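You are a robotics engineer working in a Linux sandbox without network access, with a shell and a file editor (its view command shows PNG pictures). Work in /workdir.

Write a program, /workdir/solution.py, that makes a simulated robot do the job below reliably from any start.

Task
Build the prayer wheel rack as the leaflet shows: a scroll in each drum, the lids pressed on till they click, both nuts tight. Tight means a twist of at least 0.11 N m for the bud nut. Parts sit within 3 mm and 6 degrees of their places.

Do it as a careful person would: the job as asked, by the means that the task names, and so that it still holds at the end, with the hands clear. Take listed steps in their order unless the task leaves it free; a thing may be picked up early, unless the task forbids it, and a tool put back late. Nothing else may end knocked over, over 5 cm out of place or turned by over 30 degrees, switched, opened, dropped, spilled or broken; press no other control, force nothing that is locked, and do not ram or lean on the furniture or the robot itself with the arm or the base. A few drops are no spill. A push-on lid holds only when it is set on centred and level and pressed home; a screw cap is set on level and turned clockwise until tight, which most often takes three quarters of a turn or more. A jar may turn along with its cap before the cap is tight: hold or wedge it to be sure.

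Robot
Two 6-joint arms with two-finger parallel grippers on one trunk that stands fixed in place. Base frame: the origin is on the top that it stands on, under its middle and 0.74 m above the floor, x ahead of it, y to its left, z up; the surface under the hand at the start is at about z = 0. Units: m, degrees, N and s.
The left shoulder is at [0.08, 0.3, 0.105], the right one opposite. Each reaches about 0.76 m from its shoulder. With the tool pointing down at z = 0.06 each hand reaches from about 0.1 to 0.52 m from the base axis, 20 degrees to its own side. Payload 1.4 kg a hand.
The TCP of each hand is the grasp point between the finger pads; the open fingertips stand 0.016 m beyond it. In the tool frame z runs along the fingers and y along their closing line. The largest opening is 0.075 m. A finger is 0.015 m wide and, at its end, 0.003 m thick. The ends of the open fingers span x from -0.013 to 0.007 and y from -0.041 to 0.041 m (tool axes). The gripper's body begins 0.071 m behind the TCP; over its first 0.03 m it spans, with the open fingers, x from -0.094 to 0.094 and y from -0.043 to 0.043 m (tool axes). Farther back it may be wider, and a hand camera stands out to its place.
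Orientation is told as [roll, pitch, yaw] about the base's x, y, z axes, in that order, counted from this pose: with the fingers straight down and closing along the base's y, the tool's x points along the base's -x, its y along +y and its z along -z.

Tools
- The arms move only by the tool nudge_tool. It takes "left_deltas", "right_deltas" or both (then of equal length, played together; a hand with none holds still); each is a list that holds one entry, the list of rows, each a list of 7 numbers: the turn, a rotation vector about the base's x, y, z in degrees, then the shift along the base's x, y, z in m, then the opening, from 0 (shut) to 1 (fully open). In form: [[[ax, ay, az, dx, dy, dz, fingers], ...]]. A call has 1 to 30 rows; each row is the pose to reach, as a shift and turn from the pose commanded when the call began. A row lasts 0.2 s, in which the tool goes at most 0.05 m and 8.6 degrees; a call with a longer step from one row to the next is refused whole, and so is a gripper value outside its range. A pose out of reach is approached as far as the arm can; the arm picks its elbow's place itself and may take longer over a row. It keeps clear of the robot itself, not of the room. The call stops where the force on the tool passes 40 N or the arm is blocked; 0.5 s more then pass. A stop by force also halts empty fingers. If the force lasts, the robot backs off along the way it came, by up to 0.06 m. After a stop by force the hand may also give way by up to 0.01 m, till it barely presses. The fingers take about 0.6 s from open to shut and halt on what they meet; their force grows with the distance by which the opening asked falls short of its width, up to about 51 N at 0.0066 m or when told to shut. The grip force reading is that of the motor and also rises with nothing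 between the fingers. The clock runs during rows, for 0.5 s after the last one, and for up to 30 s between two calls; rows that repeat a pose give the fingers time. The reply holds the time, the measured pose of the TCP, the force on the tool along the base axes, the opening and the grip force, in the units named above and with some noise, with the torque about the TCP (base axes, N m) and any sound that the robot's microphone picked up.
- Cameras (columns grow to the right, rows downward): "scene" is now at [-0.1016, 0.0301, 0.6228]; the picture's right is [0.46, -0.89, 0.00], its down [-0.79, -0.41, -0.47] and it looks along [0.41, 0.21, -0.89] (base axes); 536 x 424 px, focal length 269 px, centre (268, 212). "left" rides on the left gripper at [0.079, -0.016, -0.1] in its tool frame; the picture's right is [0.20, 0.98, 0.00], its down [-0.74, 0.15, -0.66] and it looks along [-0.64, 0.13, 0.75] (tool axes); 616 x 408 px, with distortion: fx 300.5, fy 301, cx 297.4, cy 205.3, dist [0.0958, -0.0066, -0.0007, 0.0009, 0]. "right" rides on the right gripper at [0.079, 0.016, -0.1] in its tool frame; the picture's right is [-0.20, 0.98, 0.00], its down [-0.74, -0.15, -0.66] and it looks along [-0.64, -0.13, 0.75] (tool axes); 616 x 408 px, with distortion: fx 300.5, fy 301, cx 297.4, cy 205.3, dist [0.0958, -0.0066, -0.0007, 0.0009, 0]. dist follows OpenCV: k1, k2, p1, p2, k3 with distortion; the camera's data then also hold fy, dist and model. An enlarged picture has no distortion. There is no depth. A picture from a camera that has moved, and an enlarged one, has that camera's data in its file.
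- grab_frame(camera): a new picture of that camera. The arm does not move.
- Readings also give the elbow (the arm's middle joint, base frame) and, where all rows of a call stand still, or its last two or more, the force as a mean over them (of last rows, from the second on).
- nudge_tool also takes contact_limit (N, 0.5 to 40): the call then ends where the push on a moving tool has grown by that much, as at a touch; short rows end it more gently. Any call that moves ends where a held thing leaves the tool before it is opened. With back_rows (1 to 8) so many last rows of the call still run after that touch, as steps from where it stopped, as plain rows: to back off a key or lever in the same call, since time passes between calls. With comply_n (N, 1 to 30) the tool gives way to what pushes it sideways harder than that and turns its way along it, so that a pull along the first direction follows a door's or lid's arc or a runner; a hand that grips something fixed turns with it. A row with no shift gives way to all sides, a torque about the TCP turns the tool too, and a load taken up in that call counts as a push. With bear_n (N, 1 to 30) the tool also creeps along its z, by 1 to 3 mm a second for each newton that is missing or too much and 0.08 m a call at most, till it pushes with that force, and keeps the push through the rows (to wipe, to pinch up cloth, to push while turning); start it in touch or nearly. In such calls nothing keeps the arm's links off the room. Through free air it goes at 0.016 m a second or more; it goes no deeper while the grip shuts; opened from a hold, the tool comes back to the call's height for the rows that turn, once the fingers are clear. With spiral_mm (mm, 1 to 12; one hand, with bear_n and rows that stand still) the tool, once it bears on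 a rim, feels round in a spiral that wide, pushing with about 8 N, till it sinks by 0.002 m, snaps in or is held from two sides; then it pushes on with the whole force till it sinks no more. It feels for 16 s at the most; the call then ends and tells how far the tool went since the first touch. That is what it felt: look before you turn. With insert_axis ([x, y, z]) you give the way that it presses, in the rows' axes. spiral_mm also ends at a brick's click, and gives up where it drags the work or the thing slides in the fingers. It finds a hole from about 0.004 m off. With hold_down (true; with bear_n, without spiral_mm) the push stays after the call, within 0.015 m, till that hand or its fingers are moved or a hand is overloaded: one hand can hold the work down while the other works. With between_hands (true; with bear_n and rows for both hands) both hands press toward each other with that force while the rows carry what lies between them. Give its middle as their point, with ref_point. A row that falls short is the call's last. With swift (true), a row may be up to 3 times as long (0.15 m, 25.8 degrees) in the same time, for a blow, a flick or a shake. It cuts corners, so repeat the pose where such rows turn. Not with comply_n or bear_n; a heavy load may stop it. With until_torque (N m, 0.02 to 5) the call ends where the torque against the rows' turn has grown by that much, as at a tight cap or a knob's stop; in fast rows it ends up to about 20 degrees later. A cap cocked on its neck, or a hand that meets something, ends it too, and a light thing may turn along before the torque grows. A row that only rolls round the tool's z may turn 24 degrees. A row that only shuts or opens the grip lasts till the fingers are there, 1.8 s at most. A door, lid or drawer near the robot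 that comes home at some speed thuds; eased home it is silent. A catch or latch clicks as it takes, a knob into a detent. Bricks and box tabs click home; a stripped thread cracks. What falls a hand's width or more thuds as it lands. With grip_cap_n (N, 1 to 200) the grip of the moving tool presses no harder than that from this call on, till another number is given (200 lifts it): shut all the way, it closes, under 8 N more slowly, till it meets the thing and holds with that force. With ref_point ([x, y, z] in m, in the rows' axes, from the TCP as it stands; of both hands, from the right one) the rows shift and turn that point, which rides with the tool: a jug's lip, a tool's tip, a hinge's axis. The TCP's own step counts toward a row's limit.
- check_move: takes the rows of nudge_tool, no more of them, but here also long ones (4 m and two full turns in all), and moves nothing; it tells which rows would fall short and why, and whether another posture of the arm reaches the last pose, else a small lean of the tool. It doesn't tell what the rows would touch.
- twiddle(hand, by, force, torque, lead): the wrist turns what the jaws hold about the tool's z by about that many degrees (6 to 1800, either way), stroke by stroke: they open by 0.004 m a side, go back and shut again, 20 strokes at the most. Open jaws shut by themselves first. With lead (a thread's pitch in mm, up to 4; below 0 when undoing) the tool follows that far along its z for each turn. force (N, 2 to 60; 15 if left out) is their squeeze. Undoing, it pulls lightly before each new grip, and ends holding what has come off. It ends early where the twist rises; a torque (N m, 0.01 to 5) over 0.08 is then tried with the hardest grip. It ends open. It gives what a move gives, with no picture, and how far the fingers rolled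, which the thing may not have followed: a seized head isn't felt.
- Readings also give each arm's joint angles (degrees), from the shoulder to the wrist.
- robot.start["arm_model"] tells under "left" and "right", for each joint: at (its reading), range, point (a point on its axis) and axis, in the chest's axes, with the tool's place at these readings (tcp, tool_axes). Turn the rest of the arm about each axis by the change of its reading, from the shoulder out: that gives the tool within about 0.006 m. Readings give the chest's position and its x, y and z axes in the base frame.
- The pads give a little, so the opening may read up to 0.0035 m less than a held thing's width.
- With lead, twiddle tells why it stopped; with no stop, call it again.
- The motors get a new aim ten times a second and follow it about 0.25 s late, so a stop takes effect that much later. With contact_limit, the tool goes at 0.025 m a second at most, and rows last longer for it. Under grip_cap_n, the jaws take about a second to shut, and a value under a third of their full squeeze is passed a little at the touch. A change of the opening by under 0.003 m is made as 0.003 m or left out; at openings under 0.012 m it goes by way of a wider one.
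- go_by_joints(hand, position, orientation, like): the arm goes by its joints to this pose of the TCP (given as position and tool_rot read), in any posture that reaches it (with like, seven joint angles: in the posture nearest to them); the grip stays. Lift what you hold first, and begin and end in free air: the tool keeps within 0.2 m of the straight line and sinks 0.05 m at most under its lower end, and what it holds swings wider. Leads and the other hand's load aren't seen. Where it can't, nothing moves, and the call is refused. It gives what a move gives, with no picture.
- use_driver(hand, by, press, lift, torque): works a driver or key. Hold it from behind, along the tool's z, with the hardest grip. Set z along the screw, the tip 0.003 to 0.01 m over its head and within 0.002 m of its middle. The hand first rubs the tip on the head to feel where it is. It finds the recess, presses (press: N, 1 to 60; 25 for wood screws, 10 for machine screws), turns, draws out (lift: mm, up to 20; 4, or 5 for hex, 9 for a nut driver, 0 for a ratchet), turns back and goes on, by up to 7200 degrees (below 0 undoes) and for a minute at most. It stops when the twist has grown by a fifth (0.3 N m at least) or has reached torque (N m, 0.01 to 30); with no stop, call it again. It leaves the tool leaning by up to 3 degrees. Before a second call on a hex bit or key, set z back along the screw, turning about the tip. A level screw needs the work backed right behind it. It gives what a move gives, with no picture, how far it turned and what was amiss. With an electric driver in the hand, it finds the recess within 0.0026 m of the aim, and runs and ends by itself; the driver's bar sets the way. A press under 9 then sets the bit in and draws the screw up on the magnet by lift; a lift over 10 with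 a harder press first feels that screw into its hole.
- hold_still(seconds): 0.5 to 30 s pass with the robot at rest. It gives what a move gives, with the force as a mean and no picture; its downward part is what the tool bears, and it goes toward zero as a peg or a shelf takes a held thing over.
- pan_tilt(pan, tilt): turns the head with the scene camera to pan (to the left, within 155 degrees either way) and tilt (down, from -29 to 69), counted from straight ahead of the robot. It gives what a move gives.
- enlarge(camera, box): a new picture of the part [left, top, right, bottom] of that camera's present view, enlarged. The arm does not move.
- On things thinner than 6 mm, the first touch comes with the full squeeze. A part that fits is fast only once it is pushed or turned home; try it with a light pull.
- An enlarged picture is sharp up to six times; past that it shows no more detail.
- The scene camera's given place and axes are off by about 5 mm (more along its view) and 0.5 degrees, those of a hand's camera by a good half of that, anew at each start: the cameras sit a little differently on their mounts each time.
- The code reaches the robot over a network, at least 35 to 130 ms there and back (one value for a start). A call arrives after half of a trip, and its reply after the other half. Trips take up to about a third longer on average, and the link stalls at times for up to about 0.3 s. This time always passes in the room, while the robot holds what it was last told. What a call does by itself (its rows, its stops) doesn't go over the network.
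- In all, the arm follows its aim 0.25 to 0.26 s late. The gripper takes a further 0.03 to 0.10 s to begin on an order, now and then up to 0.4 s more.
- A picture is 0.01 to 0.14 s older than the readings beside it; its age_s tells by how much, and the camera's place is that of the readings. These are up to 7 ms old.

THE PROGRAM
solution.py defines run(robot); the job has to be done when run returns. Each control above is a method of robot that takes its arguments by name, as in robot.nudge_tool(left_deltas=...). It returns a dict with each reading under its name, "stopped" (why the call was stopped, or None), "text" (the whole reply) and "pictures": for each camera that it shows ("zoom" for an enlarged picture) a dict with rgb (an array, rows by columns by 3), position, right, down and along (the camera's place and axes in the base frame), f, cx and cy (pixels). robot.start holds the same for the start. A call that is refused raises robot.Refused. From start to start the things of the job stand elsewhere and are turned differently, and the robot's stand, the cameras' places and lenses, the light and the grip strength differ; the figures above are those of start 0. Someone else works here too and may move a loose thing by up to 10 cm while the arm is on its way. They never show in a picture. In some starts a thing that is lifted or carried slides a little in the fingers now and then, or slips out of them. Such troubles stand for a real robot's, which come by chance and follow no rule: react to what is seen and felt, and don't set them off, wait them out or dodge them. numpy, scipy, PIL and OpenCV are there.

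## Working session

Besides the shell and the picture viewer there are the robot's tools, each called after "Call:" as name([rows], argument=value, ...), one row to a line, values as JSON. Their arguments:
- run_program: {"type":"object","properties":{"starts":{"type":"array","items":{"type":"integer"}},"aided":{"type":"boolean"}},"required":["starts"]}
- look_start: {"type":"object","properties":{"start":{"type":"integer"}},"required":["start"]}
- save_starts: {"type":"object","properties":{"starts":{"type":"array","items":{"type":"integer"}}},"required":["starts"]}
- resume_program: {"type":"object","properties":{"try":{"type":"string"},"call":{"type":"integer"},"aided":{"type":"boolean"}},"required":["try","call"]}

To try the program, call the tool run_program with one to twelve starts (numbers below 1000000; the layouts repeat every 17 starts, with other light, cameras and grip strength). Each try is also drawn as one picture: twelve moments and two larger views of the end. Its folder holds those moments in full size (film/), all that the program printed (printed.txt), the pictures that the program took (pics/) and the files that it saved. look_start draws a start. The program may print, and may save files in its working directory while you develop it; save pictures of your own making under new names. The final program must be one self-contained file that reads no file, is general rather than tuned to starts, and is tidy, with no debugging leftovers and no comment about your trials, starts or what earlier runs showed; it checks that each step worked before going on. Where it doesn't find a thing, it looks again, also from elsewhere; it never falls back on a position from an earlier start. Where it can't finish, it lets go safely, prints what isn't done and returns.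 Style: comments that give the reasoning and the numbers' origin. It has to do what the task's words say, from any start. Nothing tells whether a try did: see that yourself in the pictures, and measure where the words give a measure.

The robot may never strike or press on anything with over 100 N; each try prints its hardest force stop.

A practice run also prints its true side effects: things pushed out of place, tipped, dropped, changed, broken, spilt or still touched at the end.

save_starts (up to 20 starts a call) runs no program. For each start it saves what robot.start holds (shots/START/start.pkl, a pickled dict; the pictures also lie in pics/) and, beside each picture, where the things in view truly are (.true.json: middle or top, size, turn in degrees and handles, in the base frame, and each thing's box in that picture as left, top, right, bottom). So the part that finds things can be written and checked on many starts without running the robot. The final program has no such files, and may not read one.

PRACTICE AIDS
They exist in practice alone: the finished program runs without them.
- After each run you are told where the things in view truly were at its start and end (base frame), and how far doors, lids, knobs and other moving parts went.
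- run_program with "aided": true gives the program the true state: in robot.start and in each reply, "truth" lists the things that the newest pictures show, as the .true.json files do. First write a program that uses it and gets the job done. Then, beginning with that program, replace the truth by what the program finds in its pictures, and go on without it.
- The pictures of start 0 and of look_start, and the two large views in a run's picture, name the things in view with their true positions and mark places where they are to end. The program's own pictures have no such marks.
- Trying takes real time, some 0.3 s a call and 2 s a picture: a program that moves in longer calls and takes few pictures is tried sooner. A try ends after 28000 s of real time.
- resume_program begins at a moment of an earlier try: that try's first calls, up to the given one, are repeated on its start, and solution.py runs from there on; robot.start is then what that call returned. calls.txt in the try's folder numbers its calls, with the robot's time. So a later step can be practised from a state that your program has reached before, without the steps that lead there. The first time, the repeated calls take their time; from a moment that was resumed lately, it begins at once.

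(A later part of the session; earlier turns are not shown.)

```bash
cd /workdir; cat src/g_skills.py
```

```text
# ---------------------------------------------------------------------------------------------
# Handling. Every move near a part ends with a picture and is corrected from it.
# ---------------------------------------------------------------------------------------------

def examine(rig, view, thing, *doubts):
    """Find a thing in a view. A small part's distance shows only in its size, so it is enlarged."""
    if not rig.observe(view, thing, *doubts):
        return False
    if thing.name in ROUND:
        rig.observe(rig.closer(view, thing.middle(), 0.042 if thing.name == "drum" else 0.03), thing)
    return True


def look(rig, arm, thing=None):
    """Find the arm's load, and a thing on the table, in one picture of the hand's camera."""
    view = rig.picture(arm)
    if arm.load and not examine(rig, view, arm.load, *IN_HAND):
        raise Setback(f"the {arm.load.name} isn't seen in the fingers")
    if thing:
        planned = thing.pose()
        if not examine(rig, view, thing, *ON_TABLE):
            if thing in rig.loose():
                rig.lose(thing)
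            raise Setback(f"the {thing.name} isn't seen where it was")
        if norm((thing.pose() - planned)[:3, 3]) > 0.015:  # more than the plan's margins allow for
            raise Setback(f"the {thing.name} isn't where the move was planned")
    return view


def inspect(rig, part):
    """See from three sides which way up a part is, for from one side several rests can look alike."""
    def novelty(cameras):  # best from other sides than before, and from about half way up
        rays = unit(cameras[:, :3, 3] - part.middle())
        return -np.max([rays @ ray for ray in sights] + [0.5 * np.abs(rays[:, 2] - 0.7)], 0)

    def support(match):
        def alike(spot, tilt):
            cosine = spot[:3, 0] @ match[2][:3, 0] if tilt % 180 else 1
            return tilt == match[3] and (abs(cosine) if part.name in EITHER_WAY_UP else cosine) > 0.85

        return sum(max([0] + [m[0] - 1 for m in ballot if alike(*m[2:])]) for ballot in ballots) + 0.05 * (not match[3])

    sights, ballots = [], []
    for _ in range(3):
        arm, posture = vantage(rig, part.middle(), (0.17, 0.22, 0.3), novelty)
        travel(rig, arm, posture)
        view = rig.closer(rig.picture(arm), part.middle(), 0.06)
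        sights.append(unit(view.camera()[:3, 3] - part.middle()))
        ballots.append(rig.rests_seen(view, part))
    best = max(itertools.chain(*ballots), key=lambda match: support(match) + 0.01 * match[0], default=None)
    log("INSPECT", part.name, part.middle(), "was", part.tilt, np.array(sights), sorted({(round(float(support(m)), 2), m[3], int(round(heading(m[2][:3, 0]), -1))) for m in itertools.chain(*ballots)}, reverse=True)[:7])  #DEV
    if not best or support(best) < 0.25:
        rig.lose(part)
        raise Setback(f"the {part.name} isn't made out from close by")
    part.put(None, settled(best[2]), on_table(6, 8 if best[3] % 180 else 0.1), best[3])
    part.doubtful = False
    rig.observe(view, part)
    # What stopped a rolling part, and is wider than a jar, is the leaflet's front.
    if rig.clutter[norm(GRID - part.middle(), axis=-1) < 0.14].min() < -0.075:
        rig.fronts.append(part.middle())


def align(rig, arm, thing, goal, point, degrees, mm, slack=0.2):
    """Look and correct till the tool is at goal() within these limits, judged at one of its points.
    With each try the limits grow by the share slack, for a stretched arm can't be set so finely."""
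    for attempt in range(6):
        look(rig, arm, thing)
        off = norm(miss(arm.pose(), goal(), point) / np.sqrt(np.diag(spread(degrees, mm))))
        log("align", thing.name, attempt, "off %.2f" % off, miss(arm.pose(), goal(), point) * np.r_[[57.3] * 3, [1000] * 3])  #DEV
        if off < 1 + slack * attempt:
            return
        arm.settle(goal())
    raise Setback(f"the {arm.hand} hand doesn't come to rest at the {thing.name}")


def rise(arm, height):
    """Lift the hand straight up; it leans only from where the wrist can't go on without."""
    arm.follow(arm.posture(lifted(arm, arm.pose(), np.linspace(0, height, int(height / 0.015) + 2)[1:])), learn=0)


def check_grip(arm, kind):
    """The pads give by up to 3.5 mm; outside of that the fingers hold something else, or nothing."""
    if not -4.5 * MM < arm.width - kind.width < 2 * MM:
        raise Setback(f"the fingers read {arm.width / MM:.1f} mm on a {kind.name}")


def reach_for(rig, arm, part, goal):
    """Bring the open fingers round a part; goal(height) is the tool's pose that far above the hold."""
    kind, arm.aim = part.kind, goal()
    arm.opening = open_width(kind) / OPEN
    travel(rig, arm, arm.posture(lifted(arm, goal(), 0.06)))
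    look(rig, arm, part)
    top = carried(part.pose(), part_balls(part.name))[:, 2:].sum(1).max()
    above = top + 0.007 - tip_height(goal())  # the fingertips just clear the part
    lean = inv(goal(above)) @ lifted(arm, goal(), above)
    arm.line(goal(above) @ lean)
    align(rig, arm, part, lambda: goal(above) @ lean, kind.pad, 3, (4, 4, 5))
    arm.line(goal(), 0.008)
    align(rig, arm, part, goal, kind.pad, 2, (2.2, 2.2, 2))


def grip(rig, arm, part, hold, facing):
    kind = part.kind
    reach_for(rig, arm, part, lambda height=0.0: shift(z=height) @ part.pose() @ facing @ hold)
    # The pads centre the part and square it to themselves; its other offsets stay as they were.
    offset = gap(inv(hold), inv(arm.pose()) @ part.pose() @ facing) * [0, 1, 0, 1, 0, 1]
    arm.set_fingers(0, kind.grip)
    log("grip", kind.name, arm.width)  #DEV
    check_grip(arm, kind)
    part.put(arm, inv(hold) @ step(offset), spread((0.7, 1.2, 0.5), (1.2, 0.5, 1.2)), part.tilt)
    arm.load = part


def take(rig, arm, part, hold, facing):
    grip(rig, arm, part, hold, facing)
    rise(arm, 0.06)
    check_grip(arm, part.kind)
    look(rig, arm)
    log("held", part.name, gap(inv(hold), part.local()) * np.r_[[57.3] * 3, [1000] * 3])  #DEV


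def let_go(arm, *where):
    """Open a little and note where the load now is, as for Thing.put."""
    part, width, arm.load = arm.load, arm.load.kind.width, None
    part.put(*where)
    arm.set_fingers(width + 0.007)


def set_down(rig, arm, spots):
    """Put the load on the handiest of these free spots. One that had fallen over is turned as far
    toward upright as the hand can go, or else laid so that it suits the next swing best."""
    part, grasped = arm.load, inv(arm.load.local())
    downward = (turn(1, SLANTS) @ grasped)[:, 2, 2] < -0.45
    tilts = SLANTS[downward] if part.tilt else [0]
    flats = np.reshape([spot @ headings(part.kind) for spot in spots], (-1, 1, 4, 4))
    poses = flats @ np.array([lying(part.name, tilt) for tilt in tilts])
    if part.tilt:
        rests, (drops, costs) = outcome(part.kind, tilts)[0], landings(rig, arm, part, poses @ grasped)
        costs += prospects(rig, part, spots)[0][downward].reshape(len(tilts), -1).T
        poses[..., 2, 3] += drops
    else:
        rests, costs = tilts, table_costs(rig, arm, part.kind, shift(z=2 * MM) @ poses @ grasped)
    if not np.isfinite(costs).any():
        raise Setback(f"the {part.name} can't be set down as it is held")
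    i, j = np.unravel_index(costs.argmin(), costs.shape)

    def goal(height):
        return shift(z=height) @ poses[i, j] @ inv(part.local())

    arm.aim = goal(0)
    travel(rig, arm, arm.posture(lifted(arm, goal(0), 0.06)))
    check_grip(arm, part.kind)
    view = rig.picture(arm)
    examine(rig, view, part, *IN_HAND)  # if it isn't made out, the table will show where it is
    for landmark in rig.loose() + [rig.stand]:  # they tell how high the hand truly is here
        if rig.in_sight(view, landmark):
            rig.observe(view, landmark)
    arm.line(goal(0.012))
    arm.line(goal(-3 * MM), 0.005, learn=0)
    off = (part.pose() - poses[i, j])[:3, 3]
    log("set down", part.name, part.middle(), "off", off / MM, "tilt", tilts[j], "rest", rests[j], "cost %.2f" % costs[i, j])  #DEV
    if off[2] > 8 * MM:
        raise Setback(f"the {part.name} doesn't get down to the table")
    spot = shift(*off[:2]) @ flats[i, 0] @ turn(2, 180 * (tilts[j] < 0))
    part.doubtful = bool(part.tilt)
    let_go(arm, None, spot, on_table(8, 5) if part.tilt else on_table(2, 1), rests[j])
    rise(arm, 0.06)
    if not part.doubtful:
        look(rig, arm, part)


def rake(rig, part):
    """Draw a part that is out of reach nearer with the loose rail, and lay the rail back."""
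    rail = rig.loose("rail")[0]
    give = np.array([[raking(rig, arm, part, hold)[0] for hold in grasps(rail.kind)[0]] for arm in rig.arms])
    _, arm, moved, *how, spot = choose(rig, [rail], [give])
    home = moved.pose()
    take(rig, arm, moved, *how)
    if spot is not None:
        return set_down(rig, arm, [spot])
    hold = inv(rail.local())
    cost, poses = raking(rig, arm, part, hold)
    log("RAKE", part.name, part.middle(), arm.hand, "cost %.2f" % cost); checkpoint(rig, "rake")  #DEV
    if not np.isfinite(cost):
        raise Setback(f"the {part.name} can't be raked in with the rail as it is held")
    above, behind, end = poses @ hold
    stroke = (end - behind)[:3, 3]
    arm.aim, pull = behind, shift(*stroke - 0.02 * unit(stroke))  # the first 2 cm only take up the gap
    travel(rig, arm, arm.posture(above))
    check_grip(arm, rail.kind)
    # The camera can't see the rail's lower end. The stretched arm is soft, at under 0.1 N a mm, so
    # aiming 5 mm into the table only makes sure that the end brushes it.
    arm.line(shift(z=-5 * MM) @ behind, 0.008, learn=0)
    arm.line(shift(z=-5 * MM) @ end, 0.006, learn=0)
    part.put(None, pull @ settled(part.anchor), on_table(10), part.tilt)
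    part.doubtful = True
    arm.line(pull @ above, learn=0)
    set_down(rig, arm, [home] + free_spots(rig, rail))
    inspect(rig, part)


def gauge(rig, arm, place, facing):
    """Stand the held nut on the rail for a moment. That tells its distance from the camera, which
    pictures alone give only to some 3 mm: too little to tell the stud's top from its thread."""
    nut = arm.load

    def spot():  # midway between the stud and the next hole
        return seat_of(rig, nut.kind, 0.8 * place) @ facing

    arm.line(shift(z=0.008) @ spot() @ inv(nut.local()))
    look(rig, arm, rig.stand)
    arm.line(shift(z=-0.005) @ spot() @ inv(nut.local()), 0.004, learn=0)
    look(rig, arm, rig.stand)
    log("gauge", gap(spot(), nut.pose()) * np.r_[[57.3] * 3, [1000] * 3]); truth_error(rig, arm, nut)  #DEV
    if abs(gap(spot(), nut.pose())[5]) > 4.5 * MM:
        raise Setback("the nut didn't come to stand on the rail")
    rig.belief.impose(lambda: inv(spot()) @ nut.pose(), np.r_[rig.stand.slots(), nut.slots()], np.eye(4),
                      spread((1, 1, 90), (100, 100, 0.2)))
    log("gauged", gap(spot(), nut.pose()) * np.r_[[57.3] * 3, [1000] * 3], rig.belief.x[nut.bias]); truth_error(rig, arm, nut)  #DEV
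    rise(arm, 0.018)


def thread(rig, arm, place, facing):
    """Bring the load's hole over the tip of its spindle or stud, and a little way down on it."""
    part, kind = arm.load, arm.load.kind
    tip = kind.tip - kind.seat

    def goal(height, offset=np.eye(4)):
        return shift(z=height) @ seat_of(rig, kind, place) @ facing @ offset @ inv(part.local())

    arm.aim = goal(0)
    travel(rig, arm, arm.posture(lifted(arm, goal(tip + 0.008), 0.016)))
    check_grip(arm, kind)
    look(rig, arm, rig.stand)
    if kind.name == "nut":
        gauge(rig, arm, place, facing)
    push, enough = (6 * MM, NUT_ENTERS / 2 * MM) if kind.name == "nut" else (9 * MM, 3.5 * MM)
    # A hole catches the pointed tip within 2.4 mm or more. The camera looks along the part's x and
    # is least sure of that, so after a miss the aim is shifted that way first.
    for x, y in ((0, 0), (2, 0), (-2, 0), (0, 2), (0, -2), (4, 0), (-4, 0)):
        offset = shift(x * MM, y * MM)
        arm.settle(goal(tip + 0.005, offset))
        align(rig, arm, rig.stand, lambda: goal(tip + 0.005, offset), part.local()[:3, 3],
              (1.5, 1.5, 0.4) if kind.name == "rail" else (1.5, 1.5, 10), (0.9, 0.9, 3), slack=0.4)
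        truth_error(rig, arm, part); checkpoint(rig, "hover " + kind.name)  #DEV
        arm.line(goal(tip - push, offset), 0.004, learn=0)
        check_grip(arm, kind)
        rig.belief.loosen(rig.stand.slot, on_table(0.5, 0.2))
        look(rig, arm, rig.stand)
        error = gap(seat_of(rig, kind, place) @ shift(z=tip) @ facing, part.pose())
        log("threaded", kind.name, x, y, error * np.r_[[57.3] * 3, [1000] * 3]); truth_error(rig, arm, part)  #DEV
        if norm(error[3:5]) < 6 * MM and error[5] < -enough:  # too near to have gone down beside the tip
            part.place = place
            return
        arm.line(goal(tip + 0.008, offset), learn=0)
        look(rig, arm, rig.stand)
    raise Setback(f"the {kind.name} didn't go onto the tip")


def height_left(rig, part):
    """How far above its seat a part on the stand is."""
    return (part.pose() - seat_of(rig, part.kind, part.place))[2, 3]


def press_home(rig, arm):
    """Press the lid down, harder and harder, till it clicks."""
    rest, knob = arm.command, apply(arm.load.local(), 0.02 * UP)
    for force in PRESSES:
        if not rig.clicked:
            arm.send([rest + arm.bearing(arm.q, knob, force)] * 3)
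            log("press", force, arm.force, rig.clicked)  #DEV
    arm.send([rest] * 2)


def leave(rig, arm):
    """Let go of a part on its spindle or stud, and see that it lies where it should."""
    part, kind = arm.load, arm.load.kind
    facing = turn(2, heading((inv(rig.stand.pose()) @ part.pose())[:3, 0]))
    let_go(arm, rig.stand, shift(part.place * MM, 0, kind.rest) @ facing, spread((0.5, 0.5, 0.1), (0.4, 0.4, 1)))
    rig.belief.loosen(rig.stand.slot, on_table(0.7, 0.3))
    view = rig.picture(arm)
    rig.observe(view, rig.stand)
    seen = examine(rig, view, part, 0.0, spread((2, 2, 0.1), (1, 1, 10)))
    log("SEATED", kind.name, part.place, seen, part.local()[:3, 3] / MM); truth_error(rig, arm, part)  #DEV
    # The drum's rim, 8 mm above the scroll's top, can pass for it.
    if part.local()[2, 3] - kind.rest > (12 if kind.name == "scroll" else 3) * MM:
        raise Setback(f"the {kind.name} sticks above its seat")
    if kind.name == "lid" and not rig.clicked:
        raise Setback("the lid didn't click")
    if kind.name != "nut":
        rig.finish(part)


def seat(rig, arm, drop=0.0):
    """Lower a threaded part to that far above its seat, and leave it. The spindle guides it now,
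    and knows better than the camera where it belongs, so the hand just goes straight down."""
    part, kind = arm.load, arm.load.kind
    arm.line(shift(z=drop + kind.rest - kind.seat - height_left(rig, part)) @ arm.pose(), 0.01, learn=0)
    checkpoint(rig, "lowered " + kind.name)  #DEV
    if kind.name == "lid":
        press_home(rig, arm)
    leave(rig, arm)
    rise(arm, max(kind.tip - kind.seat - drop, kind.height) - kind.low + 0.025)


def put_on(rig, arm, places):
    """Put the load on the handiest of these places of the stand."""
    part, kind = arm.load, arm.load.kind
    poses = np.array([seat_of(rig, kind, place) @ headings(kind) for place in places]) @ inv(part.local())
    costs, drops = seat_costs(rig, arm, kind, poses)
    if not np.isfinite(costs.min()):
        raise Setback(f"the {kind.name} can't be put on as it is held")
    i, j = np.unravel_index(costs.argmin(), costs.shape)
    log("put_on", kind.name, places[i], "facing", j, "drop", drops[i, j], "cost %.2f" % costs.min())  #DEV
    thread(rig, arm, places[i], headings(kind)[j])
    seat(rig, arm, drops[i, j])


def reseat(rig, part):
    """Take a part anew where it was left on its spindle, and push it the rest of the way."""
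    arm, hold, facing = choose_hold(rig, part)
    grip(rig, arm, part, hold, facing)
    seat(rig, arm)


def tighten(rig, nut):
    """Screw a nut down stroke by stroke, turning the tilted hand about the stud, till it is tight."""
    arm, hold, arc = choose_stroke(rig, nut)
    kind = nut.kind

    def goal(height=0.0, yaw=arc[0]):
        return shift(z=height) @ nut.pose() @ turn(2, yaw) @ hold

    def twist(yaws, height=-2 * MM, **options):
        """Turn through these facings, pressing down lightly, and read the torque about the stud."""
        arm.follow(arm.posture(goal(height, np.array(yaws))), learn=0, **options)
        value = (arm.torque + np.cross((arm.pose() - nut.pose())[:3, 3], arm.force))[2]
        log("twist", "%.0f %.3f" % (arc[0] - yaws[-1], value), "width %.1f" % (arm.width / MM))  #DEV
        return value

    reach_for(rig, arm, nut, goal)
    free = [twist([yaw], 0) for yaw in arc[1:5]][1:]  # what the joints' friction alone reads
    arm.follow(arm.posture(goal(0, arc[4::-1])))
    for _ in range(int(TURNS * 360 / (arc[0] - arc[-1]))):
        checkpoint(rig, "stroke")  #DEV
        align(rig, arm, rig.stand, goal, kind.pad, 3, (2.2, 2.2, 2.5))
        examine(rig, rig.picture(arm), nut, spread(0.1, (0.05, 0.05, 0.5)))
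        log("stroke", "height %.1f" % (height_left(rig, nut) / MM), "idle %.3f" % np.median(free)); truth_error(rig, arm, nut, True)  #DEV
        # Each stroke begins as a short trial with a firm grip, under which the fingers slip only
        # at 0.3 N m or more. If the nut is free, the rest is turned with a grip that slips at a
        # quarter of that, so that the loose stand isn't dragged round when the nut meets the rail.
        arm.set_fingers(0, 35)
        check_grip(arm, kind)
        idle, yaw = np.median(free), arc[2]
        extra = [twist(arc[1:3]) - idle]
        while extra[-1] > TIGHT / 2.5 and sorted([0] + extra)[-2] < TIGHT and len(extra) < 7:
            yaw -= 3
            extra.append(twist([yaw]) - idle)
        tight = sorted([0] + extra)[-2] >= TIGHT  # twice, for one reading may be a stray one
        if not tight:
            free += [idle + extra[-1]] * bool(extra[-1] < TIGHT / 2.5)
            twist(np.r_[yaw, arc[arc < yaw]], grip_cap_n=8)
        arm.set_fingers(kind.width + 0.012)
        if tight:
            break
        arm.follow(arm.posture(goal(0, arc[::-1])), learn=0)
    else:
        raise Setback("the nut doesn't get tight")
    look(rig, arm, rig.stand)
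    log("TIGHT", np.array(extra), "height %.1f" % (height_left(rig, nut) / MM)); truth_error(rig, arm, nut, True)  #DEV
    if height_left(rig, nut) > 3.5 * MM:  # it began 6 mm up, and its height is seen to some 3 mm
        raise Setback("the nut sticks above the rail")
    rig.finish(nut)
    rise(arm, 0.05)
```

```bash
cd /workdir; cat src/f_plan.py
```

```text
# ---------------------------------------------------------------------------------------------
# Planning: which arm takes a part at which angle, and by which way it gets there
# ---------------------------------------------------------------------------------------------

YAWS = np.arange(0, 360, 12)
TILTS = (-36, -24, -12, 0, 10, 20, 30, 40, 48, 55)
SLANTS, SWINGS = np.arange(-180, 180, 6), np.arange(-54, 61, 6)  # fingers to a fallen part's axis, to the plumb
DROPS = np.array([0, 4, 8, 12, 16, 20, 24, 28, 33, 40]) * MM
RELAY = 3.0  # what it costs to set a part down on the way, on the scale of the other costs
HANDY = 0.62  # m from an arm's base; from some 0.67 on, the hand can't get down to a low part


def apart(A, B):
    """For each set of balls in A, its least clearance from the balls B."""
    d = norm(A[..., :, None, :3] - B[..., None, :, :3], axis=-1) - A[..., :, None, 3] - B[..., None, :, 3]
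    return d.min((-1, -2))


def from_body(hand, Q, balls):
    """For each posture, the clearance of forearm and hand (balls in tool axes) from the robot itself."""
    limbs, balls = link_balls(hand, Q), carried(forward(hand, Q), balls)
    both = np.concatenate([balls, limbs[:, 6:]], 1)
    feet = np.min([foot.distance(both[..., :3]) for foot in FEET], 0) - both[..., 3]
    return np.min([feet.min(1), apart(both, FIXED_BALLS), apart(balls, limbs[:, :5])], 0)


def allowed(hand, Q, width):
    """The clearance from itself as the robot judges it: by its readings, and with 11 mm more round
    the fingers and the gripper's body."""
    balls = hand_balls(hand, width)[::-2]
    balls[:, 3] += 0.011 * (balls[:, 2] > -0.1)
    # A wrist over the base's axis would leave open which way the base joint turns.
    wrist = apply(turn(2, -Q[:, 0]), links(hand, Q)[3][:, None, :3, 3] - base_of(hand))[:, 0, 0]
    return np.minimum(from_body(hand, Q, balls), wrist - 0.02)


def from_things(rig, balls, arm, skip):
    """For each set of balls, its clearance from the table and from what stands on it."""
    P, r = balls[..., :3], balls[..., 3]
    d = np.minimum(rig.from_clutter(P), P[..., 2] + 0.012 * (r < 3.5 * MM)) - r  # tips may skim the table
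    for thing in rig.things:
        if thing is not skip and thing.carrier is not arm:
            pose = thing.pose()
            near = (norm(P - pose[:3, 3], axis=-1) - r < thing.size + 0.05) & (P[..., 2] - r < pose[2, 3] + 0.18)
            local = apply(inv(pose), P[near])
            d[near] = np.minimum(d[near], np.min([s.distance(local) for s in thing.shapes], 0) - r[near])
    return d.min(-1)


def room(rig, arm, Q, width, load=None, skip=None, present=False):
    """For each posture, the least clearance of arm, hand and load (balls in tool axes) from all else.
    The other arm counts as it stands at present, or else by the column that it can't get out of the way."""
    if not 0 < len(Q) <= 200:  # in batches, to keep the arrays small
        batches = [room(rig, arm, Q[i:i + 200], width, load, skip, present) for i in range(0, len(Q), 200)]
        return np.concatenate([[]] + batches)
    true, balls = arm.true(Q), hand_balls(arm.hand, width)
    balls = balls if load is None else np.vstack([balls, load])
    tool = forward(arm.hand, true)
    both = np.concatenate([carried(tool, balls), link_balls(arm.hand, true)[:, 6:]], 1)
    least = np.min([from_things(rig, both, arm, skip), allowed(arm.hand, Q, width),
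                    from_body(arm.hand, true, balls[::-2]) + 4 * MM]
                   + [3 * MM * (norm(Q - bump, axis=1) - 10) for bump in arm.bumps], 0)
    base = base_of(rig.other(arm).hand)
    other = rig.other(arm).balls(every=10) if present else chain(base + 0.04 * UP, base + 0.3 * UP, 0.045, 6)
    other = other[norm(other[:, None, :3] - tool[:, :3, 3], axis=-1).min(1) < 0.4]
    return np.minimum(least, apart(both, other) - 0.02) if len(other) else least  # both arms' places are unsure


def burden(arm):
    """The balls of an arm's load in tool axes, if it has one."""
    return carried(arm.load.local(), part_balls(arm.load.name)) if arm.load else None


def lifted(arm, T, height):
    """Poses that far above T (either may be an array). Where the arm can't keep the orientation up
    there, with a few degrees and millimetres to spare, the tool leans outward. Close to the arm's
    own base it also moves outward, once the fingers are clear, or the camera would meet the arm."""
    height, away = np.asarray(height)[..., None], (T[..., :3, 3] - base_of(arm.hand)) * [1, 1, 0]
    out, about = T + 0 * height[..., None], turn(2, heading(away))
    out[..., :3, 3] += height * UP + unit(away) * np.clip(height - 0.03, 0, 0.03) * ramp(norm(away, axis=-1)[..., None], 0.14, 0.11)
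    for lean in (4, 8, 14, 22, 32):
        Q = arm.posture(out)
        short = (room_in_joints(Q) < 3) | (spare_reach(Q) < 3 * MM)
        if not short.any():
            break
        out[..., :3, :3] = np.where(short[..., None, None], about @ turn(1, -lean) @ inv(about) @ T, out)[..., :3, :3]
    return out


def tip_height(T):
    """How high the fingertips' lowest corner is with the tool at T (or at each of an array of poses)."""
    z, back, front = FINGER[0][:3]
    return apply(T, np.array([[back, 0, z], [front, 0, z]]) * MM)[..., 2].min(-1)


def grasp(tilt, low, pad, along=0.0):
    """The tool's pose in an upright part's axes, the tips' lowest corner at the height low."""
    R = pointing(0, tilt)
    return shift(along - apply(R, pad)[0], 0, low - tip_height(R)) @ R


def grasps(kind):
    """The ways to hold a kind of part, and their costs: 20 degrees of tilt set the pads plumb."""
    alongs = (0, -0.03, 0.03) if kind.name == "rail" else (0,)
    found = [(grasp(tilt, kind.low, kind.pad, along), ((tilt - 18) / 35) ** 2 + 30 * abs(along))
             for tilt in TILTS for along in alongs]
    # Far out, the camera under the hand meets the table. It does so later if the very tips take
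    # a tall part at its top.
    if kind.height > 0.03:
        found += [(grasp(tilt, kind.height - 0.011, np.array([0, 0, 0.012])), 3.0) for tilt in (55, 59, 63)]
    return tuple(map(np.array, zip(*found)))


def headings(kind):
    return turn(2, (0, 180) if kind.name == "rail" else YAWS)


def open_width(kind):
    return kind.width + 0.018  # the hand is lined up to about 4 mm before it comes down


def posture_cost(Q):
    """Far from the joints' limits, with a straight wrist and with reach to spare is best, so that
    a part that sits a little off can still be lined up. Infinite where out of reach."""
    margin = room_in_joints(Q)
    cost = 2.5 * np.exp(-np.maximum(margin, 0) / 7) + 3 * np.exp(-spare_reach(Q) / 0.012)
    return np.where(margin > 2, cost + (Q[..., 4] / 50) ** 2 + (Q[..., 5] / 130) ** 2, np.inf)


def pose_cost(arm, poses):
    """The postures for these poses, and their cost. What is like a pose that has failed costs more."""
    Q = arm.posture(poses)
    cost = posture_cost(Q)
    for T in arm.shunned:
        turned = 3 - (poses[:, :3, :3] * T[:3, :3]).sum((1, 2))  # about the angle squared
        cost += 2.5 * np.exp(-turned / 0.2 - (norm(poses[:, :2, 3] - T[:2, 3], axis=1) / 0.06) ** 2)
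    return Q, cost


def tightness(clearance):
    return np.where(clearance > 0, 3 * np.exp(-np.maximum(clearance, 0) / 0.005), np.inf)


def blindness(rig, arm, Q, points, skip):
    """A cost for each posture in which something stands between the camera and its point."""
    eyes = (forward(arm.hand, arm.true(Q)) @ arm.lens)[:, :3, 3]
    sight = points[:, None] + (eyes - points)[:, None] * np.linspace(0.15, 0.9, 12)[:, None]
    return 2.5 * ramp(from_things(rig, np.pad(sight, ((0, 0), (0, 0), (0, 1))), arm, skip), 0.008, -0.003)


def table_costs(rig, arm, kind, poses, skip=None):
    """What it costs to come down to each of these tool poses on the table with open fingers."""
    flat = poses.reshape(-1, 4, 4)
    Q, cost = pose_cost(arm, flat)
    fine = np.flatnonzero(np.isfinite(cost))
    top = arm.posture(lifted(arm, flat[fine], 0.06))
    fine, top = fine[room_in_joints(top) > 2], top[room_in_joints(top) > 2]
    total, both = np.full(len(flat), np.inf), (Q[fine], top)
    clear = np.minimum(*(room(rig, arm, q, open_width(kind), skip=skip) for q in both))
    blind = np.maximum(*(blindness(rig, arm, q, apply(flat[fine], kind.pad[None])[:, 0], skip) for q in both))
    total[fine] = cost[fine] + tightness(clear) + blind + 0.7 * np.maximum(1 - tip_height(flat[fine]) / MM, 0)
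    return total.reshape(poses.shape[:-2])


def seat_costs(rig, arm, kind, poses, skip=None):
    """For tool poses that hold a part on its seat: the cost, and how far above the seat the hand has
    to let go. Only bush, drum and scroll may slide the rest of the way."""
    flat, rise = poses.reshape(-1, 4, 4), kind.tip - kind.seat
    cost = pose_cost(arm, shift(z=rise + 0.008) @ flat)[1]
    total, drop = np.full(len(flat), np.inf), np.zeros(len(flat))
    for height in DROPS if kind.name in ("bush", "drum", "scroll") else DROPS[:1]:
        fine = np.flatnonzero(cost + 60 * height < total)
        Q = arm.posture(shift(z=height + (kind.rest - kind.seat) / 2) @ flat[fine])
        fine, Q = fine[room_in_joints(Q) > 2], Q[room_in_joints(Q) > 2]
        here = cost[fine] + 60 * height + 0.5 * tightness(room(rig, arm, Q, kind.width + 0.007, skip=skip) - MM)
        if kind.name == "lid" and len(Q):  # the commands that press it home have to be allowed too
            Q = Q + arm.bearing(Q, kind.pad, PRESSES[-1])
            here += 3 * ramp(np.minimum(allowed(arm.hand, Q, kind.width) / MM, 3 * room_in_joints(Q)), 12, -12)
        drop[fine[here < total[fine]]] = height
        total[fine] = np.minimum(total[fine], here)
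    return total.reshape(poses.shape[:-2]), drop.reshape(poses.shape[:-2])


def free_spots(rig, part, clear_of=None):
    """Poses on bare table between the arms where a part can be set down to be taken anew."""
    known = np.array([t.pose()[:2, 3] for t in rig.things] + [base_of(hand)[:2] for hand in SIDE], np.float32)
    hull, outline_balls, found = cv2.convexHull(known), part_balls(part.name), []
    bare = cv2.erode(cv2.morphologyEx(rig.bare.astype(np.uint8), cv2.MORPH_CLOSE, disc(4)), disc(3))
    yaws = range(0, 180, 30) if part.name == "rail" else (0,)
    for x, y, yaw in itertools.product(np.arange(0.12, 0.44, 0.03), np.arange(-0.24, 0.25, 0.03), yaws):
        T = shift(x, y) @ turn(2, yaw)
        P = apply(T, outline_balls[:, :3])
        if cv2.pointPolygonTest(hull, (x, y), True) > -0.05 and sample(bare, (P[:, 1::-1] - GRID[0, 0, 1::-1]) / CELL).all():
            found.append((T, P))
    P = np.array([P for _, P in found]).reshape(len(found), -1, 3)
    gaps = [t.shapes[0].distance(apply(inv(t.pose()), P)).min(1) - 0.05 * (t is clear_of)
            for t in rig.things if t is not part]
    gaps += [s.distance(P).min(1) for s in FEET] + [rig.from_clutter(P).min(1)]
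    score = np.minimum(np.min(gaps, 0), 0.06) - 0.1 * np.array([abs(T[1, 3]) + abs(T[0, 3] - 0.25) for T, _ in found])
    spots = []
    for i in np.argsort(-score):
        if np.min(gaps, 0)[i] > 0.02 and all(norm(found[i][0] - T) > 0.07 for T in spots) and len(spots) < 8:
            spots.append(found[i][0])
    return spots


def seat_of(rig, kind, place):
    return rig.stand.pose() @ shift(place * MM, 0, kind.seat)


def hold_costs(rig, part, pose):
    """By arm and hold: what it costs to take a part from this pose on the table, and with which
    facing. In a tight corner finer steps are tried, and a sideways lean, which the pads square out."""
    holds, liking = grasps(part.kind)
    facings, extra = headings(part.kind), 0.0
    for _ in range(1 + (part.name in ROUND)):
        poses = pose @ facings @ holds[:, None]
        costs = np.array([table_costs(rig, arm, part.kind, poses, part) for arm in rig.arms]) + liking[:, None] + extra
        best = costs.min(2), facings[costs.argmin(2)]
        if costs.min() < 2.5:
            break
        leans, pivot = np.repeat([0, -6, 6], 60), shift(z=part.kind.low)
        facings, extra = turn(2, np.arange(180) * 6) @ pivot @ turn(0, leans) @ inv(pivot), np.abs(leans) / 6
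    return best


def clearings(rig, part, cost, reckon):
    """Ways to move a loose neighbour without which a part's cost, as reckon() gives it, would be so
    much less that this pays. Each is given as for cheapest."""
    for other in rig.loose() if cost > RELAY + 1 else ():
        near = other.shapes[0].distance(apply(inv(other.pose()), part.pose()[:3, 3])) < 0.13
        if near and other is not part and not other.tilt:
            rig.things.remove(other)
            without = reckon()
            rig.things.append(other)
            if without + RELAY < cost:
                take, facing = hold_costs(rig, other, other.pose())
                return [(take + hold_costs(rig, other, spot)[0], facing, other, spot)
                        for spot in free_spots(rig, other, clear_of=part)]
    return []


def cheapest(rig, options):
    """Of options (costs by arm and hold, facings, part, spot) the best, as (arm, part, hold, facing, spot)."""
    total, facing, part, spot = min(options, key=lambda option: option[0].min())
    a, g = np.unravel_index(total.argmin(), total.shape)
    log("PLAN", part.name, part.pose()[:3, 3], rig.arms[a].hand, "grasp", g, "facing %.0f lean %.0f" % (heading(facing[a, g][:, 0]), 57.3 * facing[a, g][2, 1]), "cost %.2f" % total.min(), None if spot is None else spot[:2, 3])  #DEV
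    if not np.isfinite(total.min()):
        raise Setback(f"no arm can take the {part.name} to its place")
    return rig.arms[a], part, grasps(part.kind)[0][g], facing[a, g], spot


def giving(rig, kind, place):
    """By arm and hold: what it costs to put a kind of part on that place of the stand."""
    poses = seat_of(rig, kind, place) @ headings(kind) @ grasps(kind)[0][:, None]
    return np.array([seat_costs(rig, arm, kind, poses)[0].min(1) for arm in rig.arms])


def raking(rig, arm, part, hold):
    """The best stroke with which the rail, hanging from the hand like a hoe's blade, draws a far part
    in: its cost, and the rail's poses above the table beyond the part, on it there, and at the end."""
    away, best = part.middle() - base_of(arm.hand), (np.inf, None)
    balls, extent = carried(inv(hold), part_balls("rail")), norm(part_balls(part.name)[:, :2], axis=1).max()
    top = 2 * part.middle()[2]
    for aside, lean in itertools.product((0, -15, 15, -30, 30), (5, 15, 25)):
        touch = extent + top * np.tan(np.radians(lean))
        end = touch - (norm(away[:2]) - HANDY) / np.cos(np.radians(aside))
        # The way is checked 6 cm beyond its end, for the part that is pushed ahead needs room too.
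        stops = [(touch + 0.02, top + 0.025), (touch + 0.02, 0), (end, 0)] + [(x, 0) for x in np.linspace(touch, end - 0.06, 8)]
        poses = (shift(*part.middle()[:2]) @ turn(2, heading(away) + aside) @ np.array([shift(x, 0, z) for x, z in stops])
                 @ turn(1, -90 - lean) @ shift(SHAPES["rail"][0].half[0], 0, -KINDS["rail"].height))
        Q, costs = pose_cost(arm, shift(z=0.012) @ poses @ hold)
        if costs.max() < best[0]:
            cost = costs.max() + tightness(room(rig, arm, Q, KINDS["rail"].width, balls, part).min()) + abs(aside) / 60
            best = min(best, (cost, poses[:3]), key=lambda entry: entry[0])
    return best


def choose(rig, parts, gives):
    """Given what each of some uses costs by arm and hold, which to serve next, and what to take for it
    and how: (the use's index, arm, part, hold, facing, spot). The tool's pose in the part's axes is
    facing @ hold. With a spot the part is only set down there: it is in the way of another one, or no
    single hold suits both the table and the use."""
    takes, facings = zip(*(hold_costs(rig, part, part.pose()) for part in parts))
    liking = grasps(parts[0].kind)[1]
    direct = np.array([[(take + give).min() for give in gives] for take in takes])
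    relayed = np.array([[take.min() + (give + liking).min() + RELAY for give in gives] for take in takes])
    costs = np.minimum(np.minimum(direct, relayed), 99)
    count = min(costs.shape)
    pairs = min((list(zip(p, s)) for p in itertools.combinations(range(len(parts)), count)
                 for s in itertools.permutations(range(len(gives)), count)), key=lambda pairs: sum(costs[p] for p in pairs))
    i, j = min(pairs, key=lambda pair: costs[pair])
    part = parts[i]
    options = [(takes[i] + gives[j], facings[i], part, None)]
    for spot in free_spots(rig, part) if relayed[i, j] < direct[i, j] else ():
        there = hold_costs(rig, part, spot)[0]
        options.append((takes[i] + there + (there + gives[j]).min() + RELAY, facings[i], part, spot))
    options += clearings(rig, part, takes[i].min(), lambda: hold_costs(rig, part, part.pose())[0].min())
    log("choose", part.name, j, "take %.2f give %.2f" % (takes[i].min(), gives[j].min()))  #DEV
    return j, *cheapest(rig, options)


def outcome(kind, tilts):
    """For a fallen part that is let go at these tilts: the rest that it comes to, and a cost for
    how far it has to topple for that."""
    period = 180 if kind.name in EITHER_WAY_UP else 360
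    tilts, rests = np.abs((tilts + period / 2) % period - period / 2)[..., None], np.array((0,) + kind.rests)
    costs = np.where((rests > 0) == (tilts > kind.rights), np.abs(tilts - rests) / 20, np.inf)
    return rests[costs.argmin(-1)], costs.min(-1)


def landings(rig, arm, part, poses):
    """For tool poses at which a part that is being turned touches the table: how much higher it has
    to be let go for the tilted hand to stay clear, and what that costs."""
    balls = hand_balls(arm.hand, OPEN)
    balls = balls[balls[:, 3] > 5 * MM]
    drops = np.maximum(6 * MM - (apply(poses, balls[:, :3])[..., 2] - balls[:, 3]).min(-1), 0)
    raised = poses + drops[..., None, None] * (shift(z=1) - np.eye(4))
    return drops, table_costs(rig, arm, part.kind, raised, part) + (drops / 0.02) ** 2


def prospects(rig, part, spots):
    """What it still costs to get a fallen part upright: once it is let go (by its tilt, the spot and
    its heading), and while it is held (by the arm and the fingers' slant to the part's axis). The
    hand swings through 90 degrees at best, and only with the part lying at a favourable heading."""
    kind, half = part.kind, len(YAWS) // 2
    ends = np.array([spot @ shift(z=max(kind.waist, 0.011)) @ pointing(YAWS, SWINGS[:, None]) @ shift(*-kind.pad)
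                     for spot in spots])
    drops, costs = np.swapaxes([landings(rig, arm, part, ends) for arm in rig.arms], 0, 1)  # by arm, spot, swing, yaw
    rests, topple = outcome(kind, SLANTS)
    after = np.tile(np.where(rests == 0, topple, np.inf)[:, None, None], (1, len(spots), len(YAWS)))

    def held(slants):
        tilts = np.round((slants[:, None] - SWINGS + 180) / 6).astype(int) % len(SLANTS)
        return (costs.min((1, 3))[:, None] + after.min((1, 2))[tilts]).min(2)

    for rest in kind.rests:  # each builds on those that are nearer upright
        along, against = (np.where(drops > 0, np.inf, costs + held(SWINGS + side * rest)[:, None, :, None]).min((0, 2))
                          for side in (1, -1))
        left = RELAY + np.minimum(along, np.roll(against, half, 1))
        for k in np.flatnonzero(rests == rest):
            after[k] = topple[k] + (np.roll(left, half * (SLANTS[k] < 0), 1) if rest < 180 else left.min(1)[:, None])
    return after, held(SLANTS)


def choose_turn(rig, part):
    """How to take a part that has fallen over, so that a swing of the hand about the fingers' closing
    line brings it nearest to upright: (arm, part, hold, facing, spots). A neighbour may have to go first."""
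    kind, spots = part.kind, free_spots(rig, part)[:5]
    holds = shift(z=kind.waist) @ pointing(0, SLANTS) @ shift(*-kind.pad)
    facings = turn(2, (0, 180) if part.tilt % 180 else YAWS)
    poses = part.pose() @ facings @ holds[:, None]

    def takes():
        costs, downward = np.full((2,) + poses.shape[:2], np.inf), poses[..., 2, 2] < -0.6
        costs[:, downward] = [table_costs(rig, arm, kind, poses[downward], part) for arm in rig.arms]
        return costs

    take = takes()
    aside = clearings(rig, part, take.min(), lambda: takes().min())
    if aside:
        *move, spot = cheapest(rig, aside)
        return *move, [spot]
    total = take + prospects(rig, part, spots)[1][..., None]
    a, g, h = np.unravel_index(total.argmin(), total.shape)
    log("TURN", part.name, part.middle(), part.tilt, rig.arms[a].hand, "cost %.2f take %.2f" % (total.min(), take[a, g, h]), "slant", SLANTS[g], "facing", h)  #DEV
    if not np.isfinite(total.min()):
        raise Setback(f"no arm can get at the {part.name} that has fallen over")
    return rig.arms[a], part, holds[g], facings[h], spots


def choose_hold(rig, part):
    """The arm, the hold and the facing with which to grip a part where it sits on the stand."""
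    holds, liking = grasps(part.kind)
    poses = part.pose() @ headings(part.kind) @ holds[:, None]
    costs = np.array([seat_costs(rig, arm, part.kind, poses, part)[0] + liking[:, None] for arm in rig.arms])
    if not np.isfinite(costs.min()):
        raise Setback(f"no arm can get at the {part.name}")
    a, g, h = np.unravel_index(costs.argmin(), costs.shape)
    return rig.arms[a], holds[g], headings(part.kind)[h]


def choose_stroke(rig, nut):
    """The arm, the hold and the clockwise run of facings with which to turn a nut on its stud."""
    yaws, options = -np.arange(0, 360, 7.5), []
    for arm, (hold, liking) in itertools.product(rig.arms, zip(*grasps(nut.kind))):
        Q, cost = pose_cost(arm, nut.pose() @ turn(2, yaws) @ hold)
        fine = np.isfinite(cost)
        cost[fine] += liking + tightness(room(rig, arm, Q[fine], open_width(nut.kind), skip=nut))
        for count in (25, 21, 17, 13, 9, 6):
            mean = np.mean([np.roll(cost, -k) for k in range(count)], 0)
            options.append((mean.min() + 25 / count, arm, hold, yaws[mean.argmin()] + yaws[:count]))
    cost, *choice = min(options, key=lambda option: option[0])
    log("STROKE", choice[0].hand, "cost %.2f" % cost, choice[2][[0, -1]], "tilt %.0f" % np.degrees(np.arccos(-choice[1][2, 2])))  #DEV
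    if not np.isfinite(cost):
        raise Setback("no arm can turn the nut")
    return choice


def tucked(arm, base, reach=0.23):
    """A posture drawn in toward the arm's base, the fingertips well above the stand and the jars."""
    place = shift(*base_of(arm.hand)[:2]) @ turn(2, base) @ shift(reach, 0, 0.21)
    return inverse(arm.hand, place @ pointing(0, 22))


def travel(rig, arm, goal, alone=False):
    """Go to a posture by the way that best combines shortness and clearance. The ways tried first
    lead up and in from both ends; if none of them is clear, their corners are varied at random."""
    if room_in_joints(goal) < 0:
        raise Setback("a pose is out of reach")
    if not alone:
        park(rig, rig.other(arm), arm.balls(goal, every=10))
    arm.regain_track()
    load, width, escapes, rated = burden(arm), max(arm.width, arm.opening * OPEN), [], []
    for q in (arm.q, goal):
        T = forward(arm.hand, arm.true(q))
        high, home = arm.posture(lifted(arm, T, max(0.19 - T[2, 3], 0.02))), tucked(arm, q[0])
        escapes.append([[], [home]] + [[high], [high, home]] * bool(room_in_joints(high) > 2))
    ways = [out + back[::-1] + [goal] for out in escapes[0] for back in escapes[1]]
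    ends = room(rig, arm, np.array([arm.q, goal]), width, load, present=True)
    for _ in range(5):
        for way in ways:
            path = arm.spaced(way, 0.025, 10, arm.q)
            clear = room(rig, arm, path, width, load, present=True)
            cost = 0.04 * len(path) + np.exp(-np.maximum(clear, -0.03) / 0.012).sum() + 30 * (clear.min() < 0)
            rated.append((cost, clear.min(), way, path))
        rated.sort(key=lambda entry: entry[0])
        for cost, least, way, path in [entry for entry in rated if entry[1] > min(*ends, 0.006) - 0.003][:3]:
            probe = path[np.linspace(0, len(path) - 1, min(len(path), 30)).astype(int)]
            log("travel", arm.hand, "try", _, "rows", len(path), "room %.3f" % least, ends, goal)  #DEV
            if least > min(ends[0], 0) - 0.004 and arm.reachable(probe) == len(probe):
                try:
                    return arm.swing(way)
                except Setback as trouble:
                    if re.search("blocked|force", str(trouble)):  # something that isn't on the map is just ahead
                        arm.bumps.append(path[norm(path - arm.q, axis=1).argmin():][:3][-1])
                    raise
        ways = [[np.clip(q + rig.chance.normal(size=6) * 15, LIMITS[0] + 8, LIMITS[1] - 8)
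                 for q in way[:-1] or [(arm.q + goal) / 2]] + [goal] for _, _, way, _ in rated[:4] * 5]
    raise Setback(f"no clear way for the {arm.hand} arm")


def park(rig, arm, clear_of=None):
    """Draw an arm in and turn it outward, as far as what stands beside the table allows. Its elbow
    then leans back, so it stays farther out where the other arm (given as balls) needs that room."""
    Q = np.array([tucked(arm, outward * SIDE[arm.hand], reach) for reach in (0.23, 0.36) for outward in (60, 45, 30, 15, 0)])
    there = np.abs(Q - arm.q).max(1) < 3
    merit = np.minimum(room(rig, arm, Q, OPEN, burden(arm), present=True), 0.03) + 2 * MM * there
    if clear_of is not None:
        merit += 0.5 * np.minimum(apart(arm.balls(Q, every=10), clear_of), 0.07)
    if not there[merit.argmax()]:
        travel(rig, arm, Q[merit.argmax()], alone=True)


def outlooks(rig, arm, point, distances, margin):
    """Postures from which the hand's camera sees a point above the fingers in its picture."""
    aims = [apply(arm.lens, d * unit(np.array([0, -0.3, 1]))) for d in distances]
    poses = np.array([shift(*point) @ pointing(YAWS, tilt) @ shift(*-aim)
                      for tilt in range(-30, 50, 10) for aim in aims]).reshape(-1, 4, 4)
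    Q = arm.posture(poses)
    Q = Q[(room_in_joints(Q) > 5) & (np.abs(Q[:, 4]) < 45) & (np.abs(Q[:, 0]) < 110)]
    clear = room(rig, arm, Q, OPEN)
    return Q[clear > np.clip(0.75 * clear.max(initial=0), 0.02, margin)]


def vantage(rig, point, distances, merit):
    """An arm and a posture from which a point is in plain sight; merit rates an array of camera poses."""
    options = []
    for arm in rig.arms:
        Q = outlooks(rig, arm, point, distances, 0.04) if not arm.load else []
        if len(Q):
            cost = 0.1 * posture_cost(Q) + 0.2 * blindness(rig, arm, Q, np.tile(point, (len(Q), 1)), None)
            cost += 0.15 * (point[1] * SIDE[arm.hand] < 0) - merit(forward(arm.hand, arm.true(Q)) @ arm.lens)
            options.append((cost.min(), arm, Q[cost.argmin()]))
    if not options:
        raise Setback("no hand can look there")
    return min(options, key=lambda option: option[0])[1:]


def coverage(cameras, points):
    """How well each camera pose shows each point: above the fingers, and steeply, as less is then hidden."""
    x, y, depth = np.moveaxis(apply(inv(cameras), points), -1, 0)
    shown = (np.abs(x) < 0.9 * depth) & (np.abs(y / depth + 0.3) < 0.3) & (depth < 0.6)
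    return shown * unit(cameras[..., None, :3, 3] - points)[..., 2] ** 2
```

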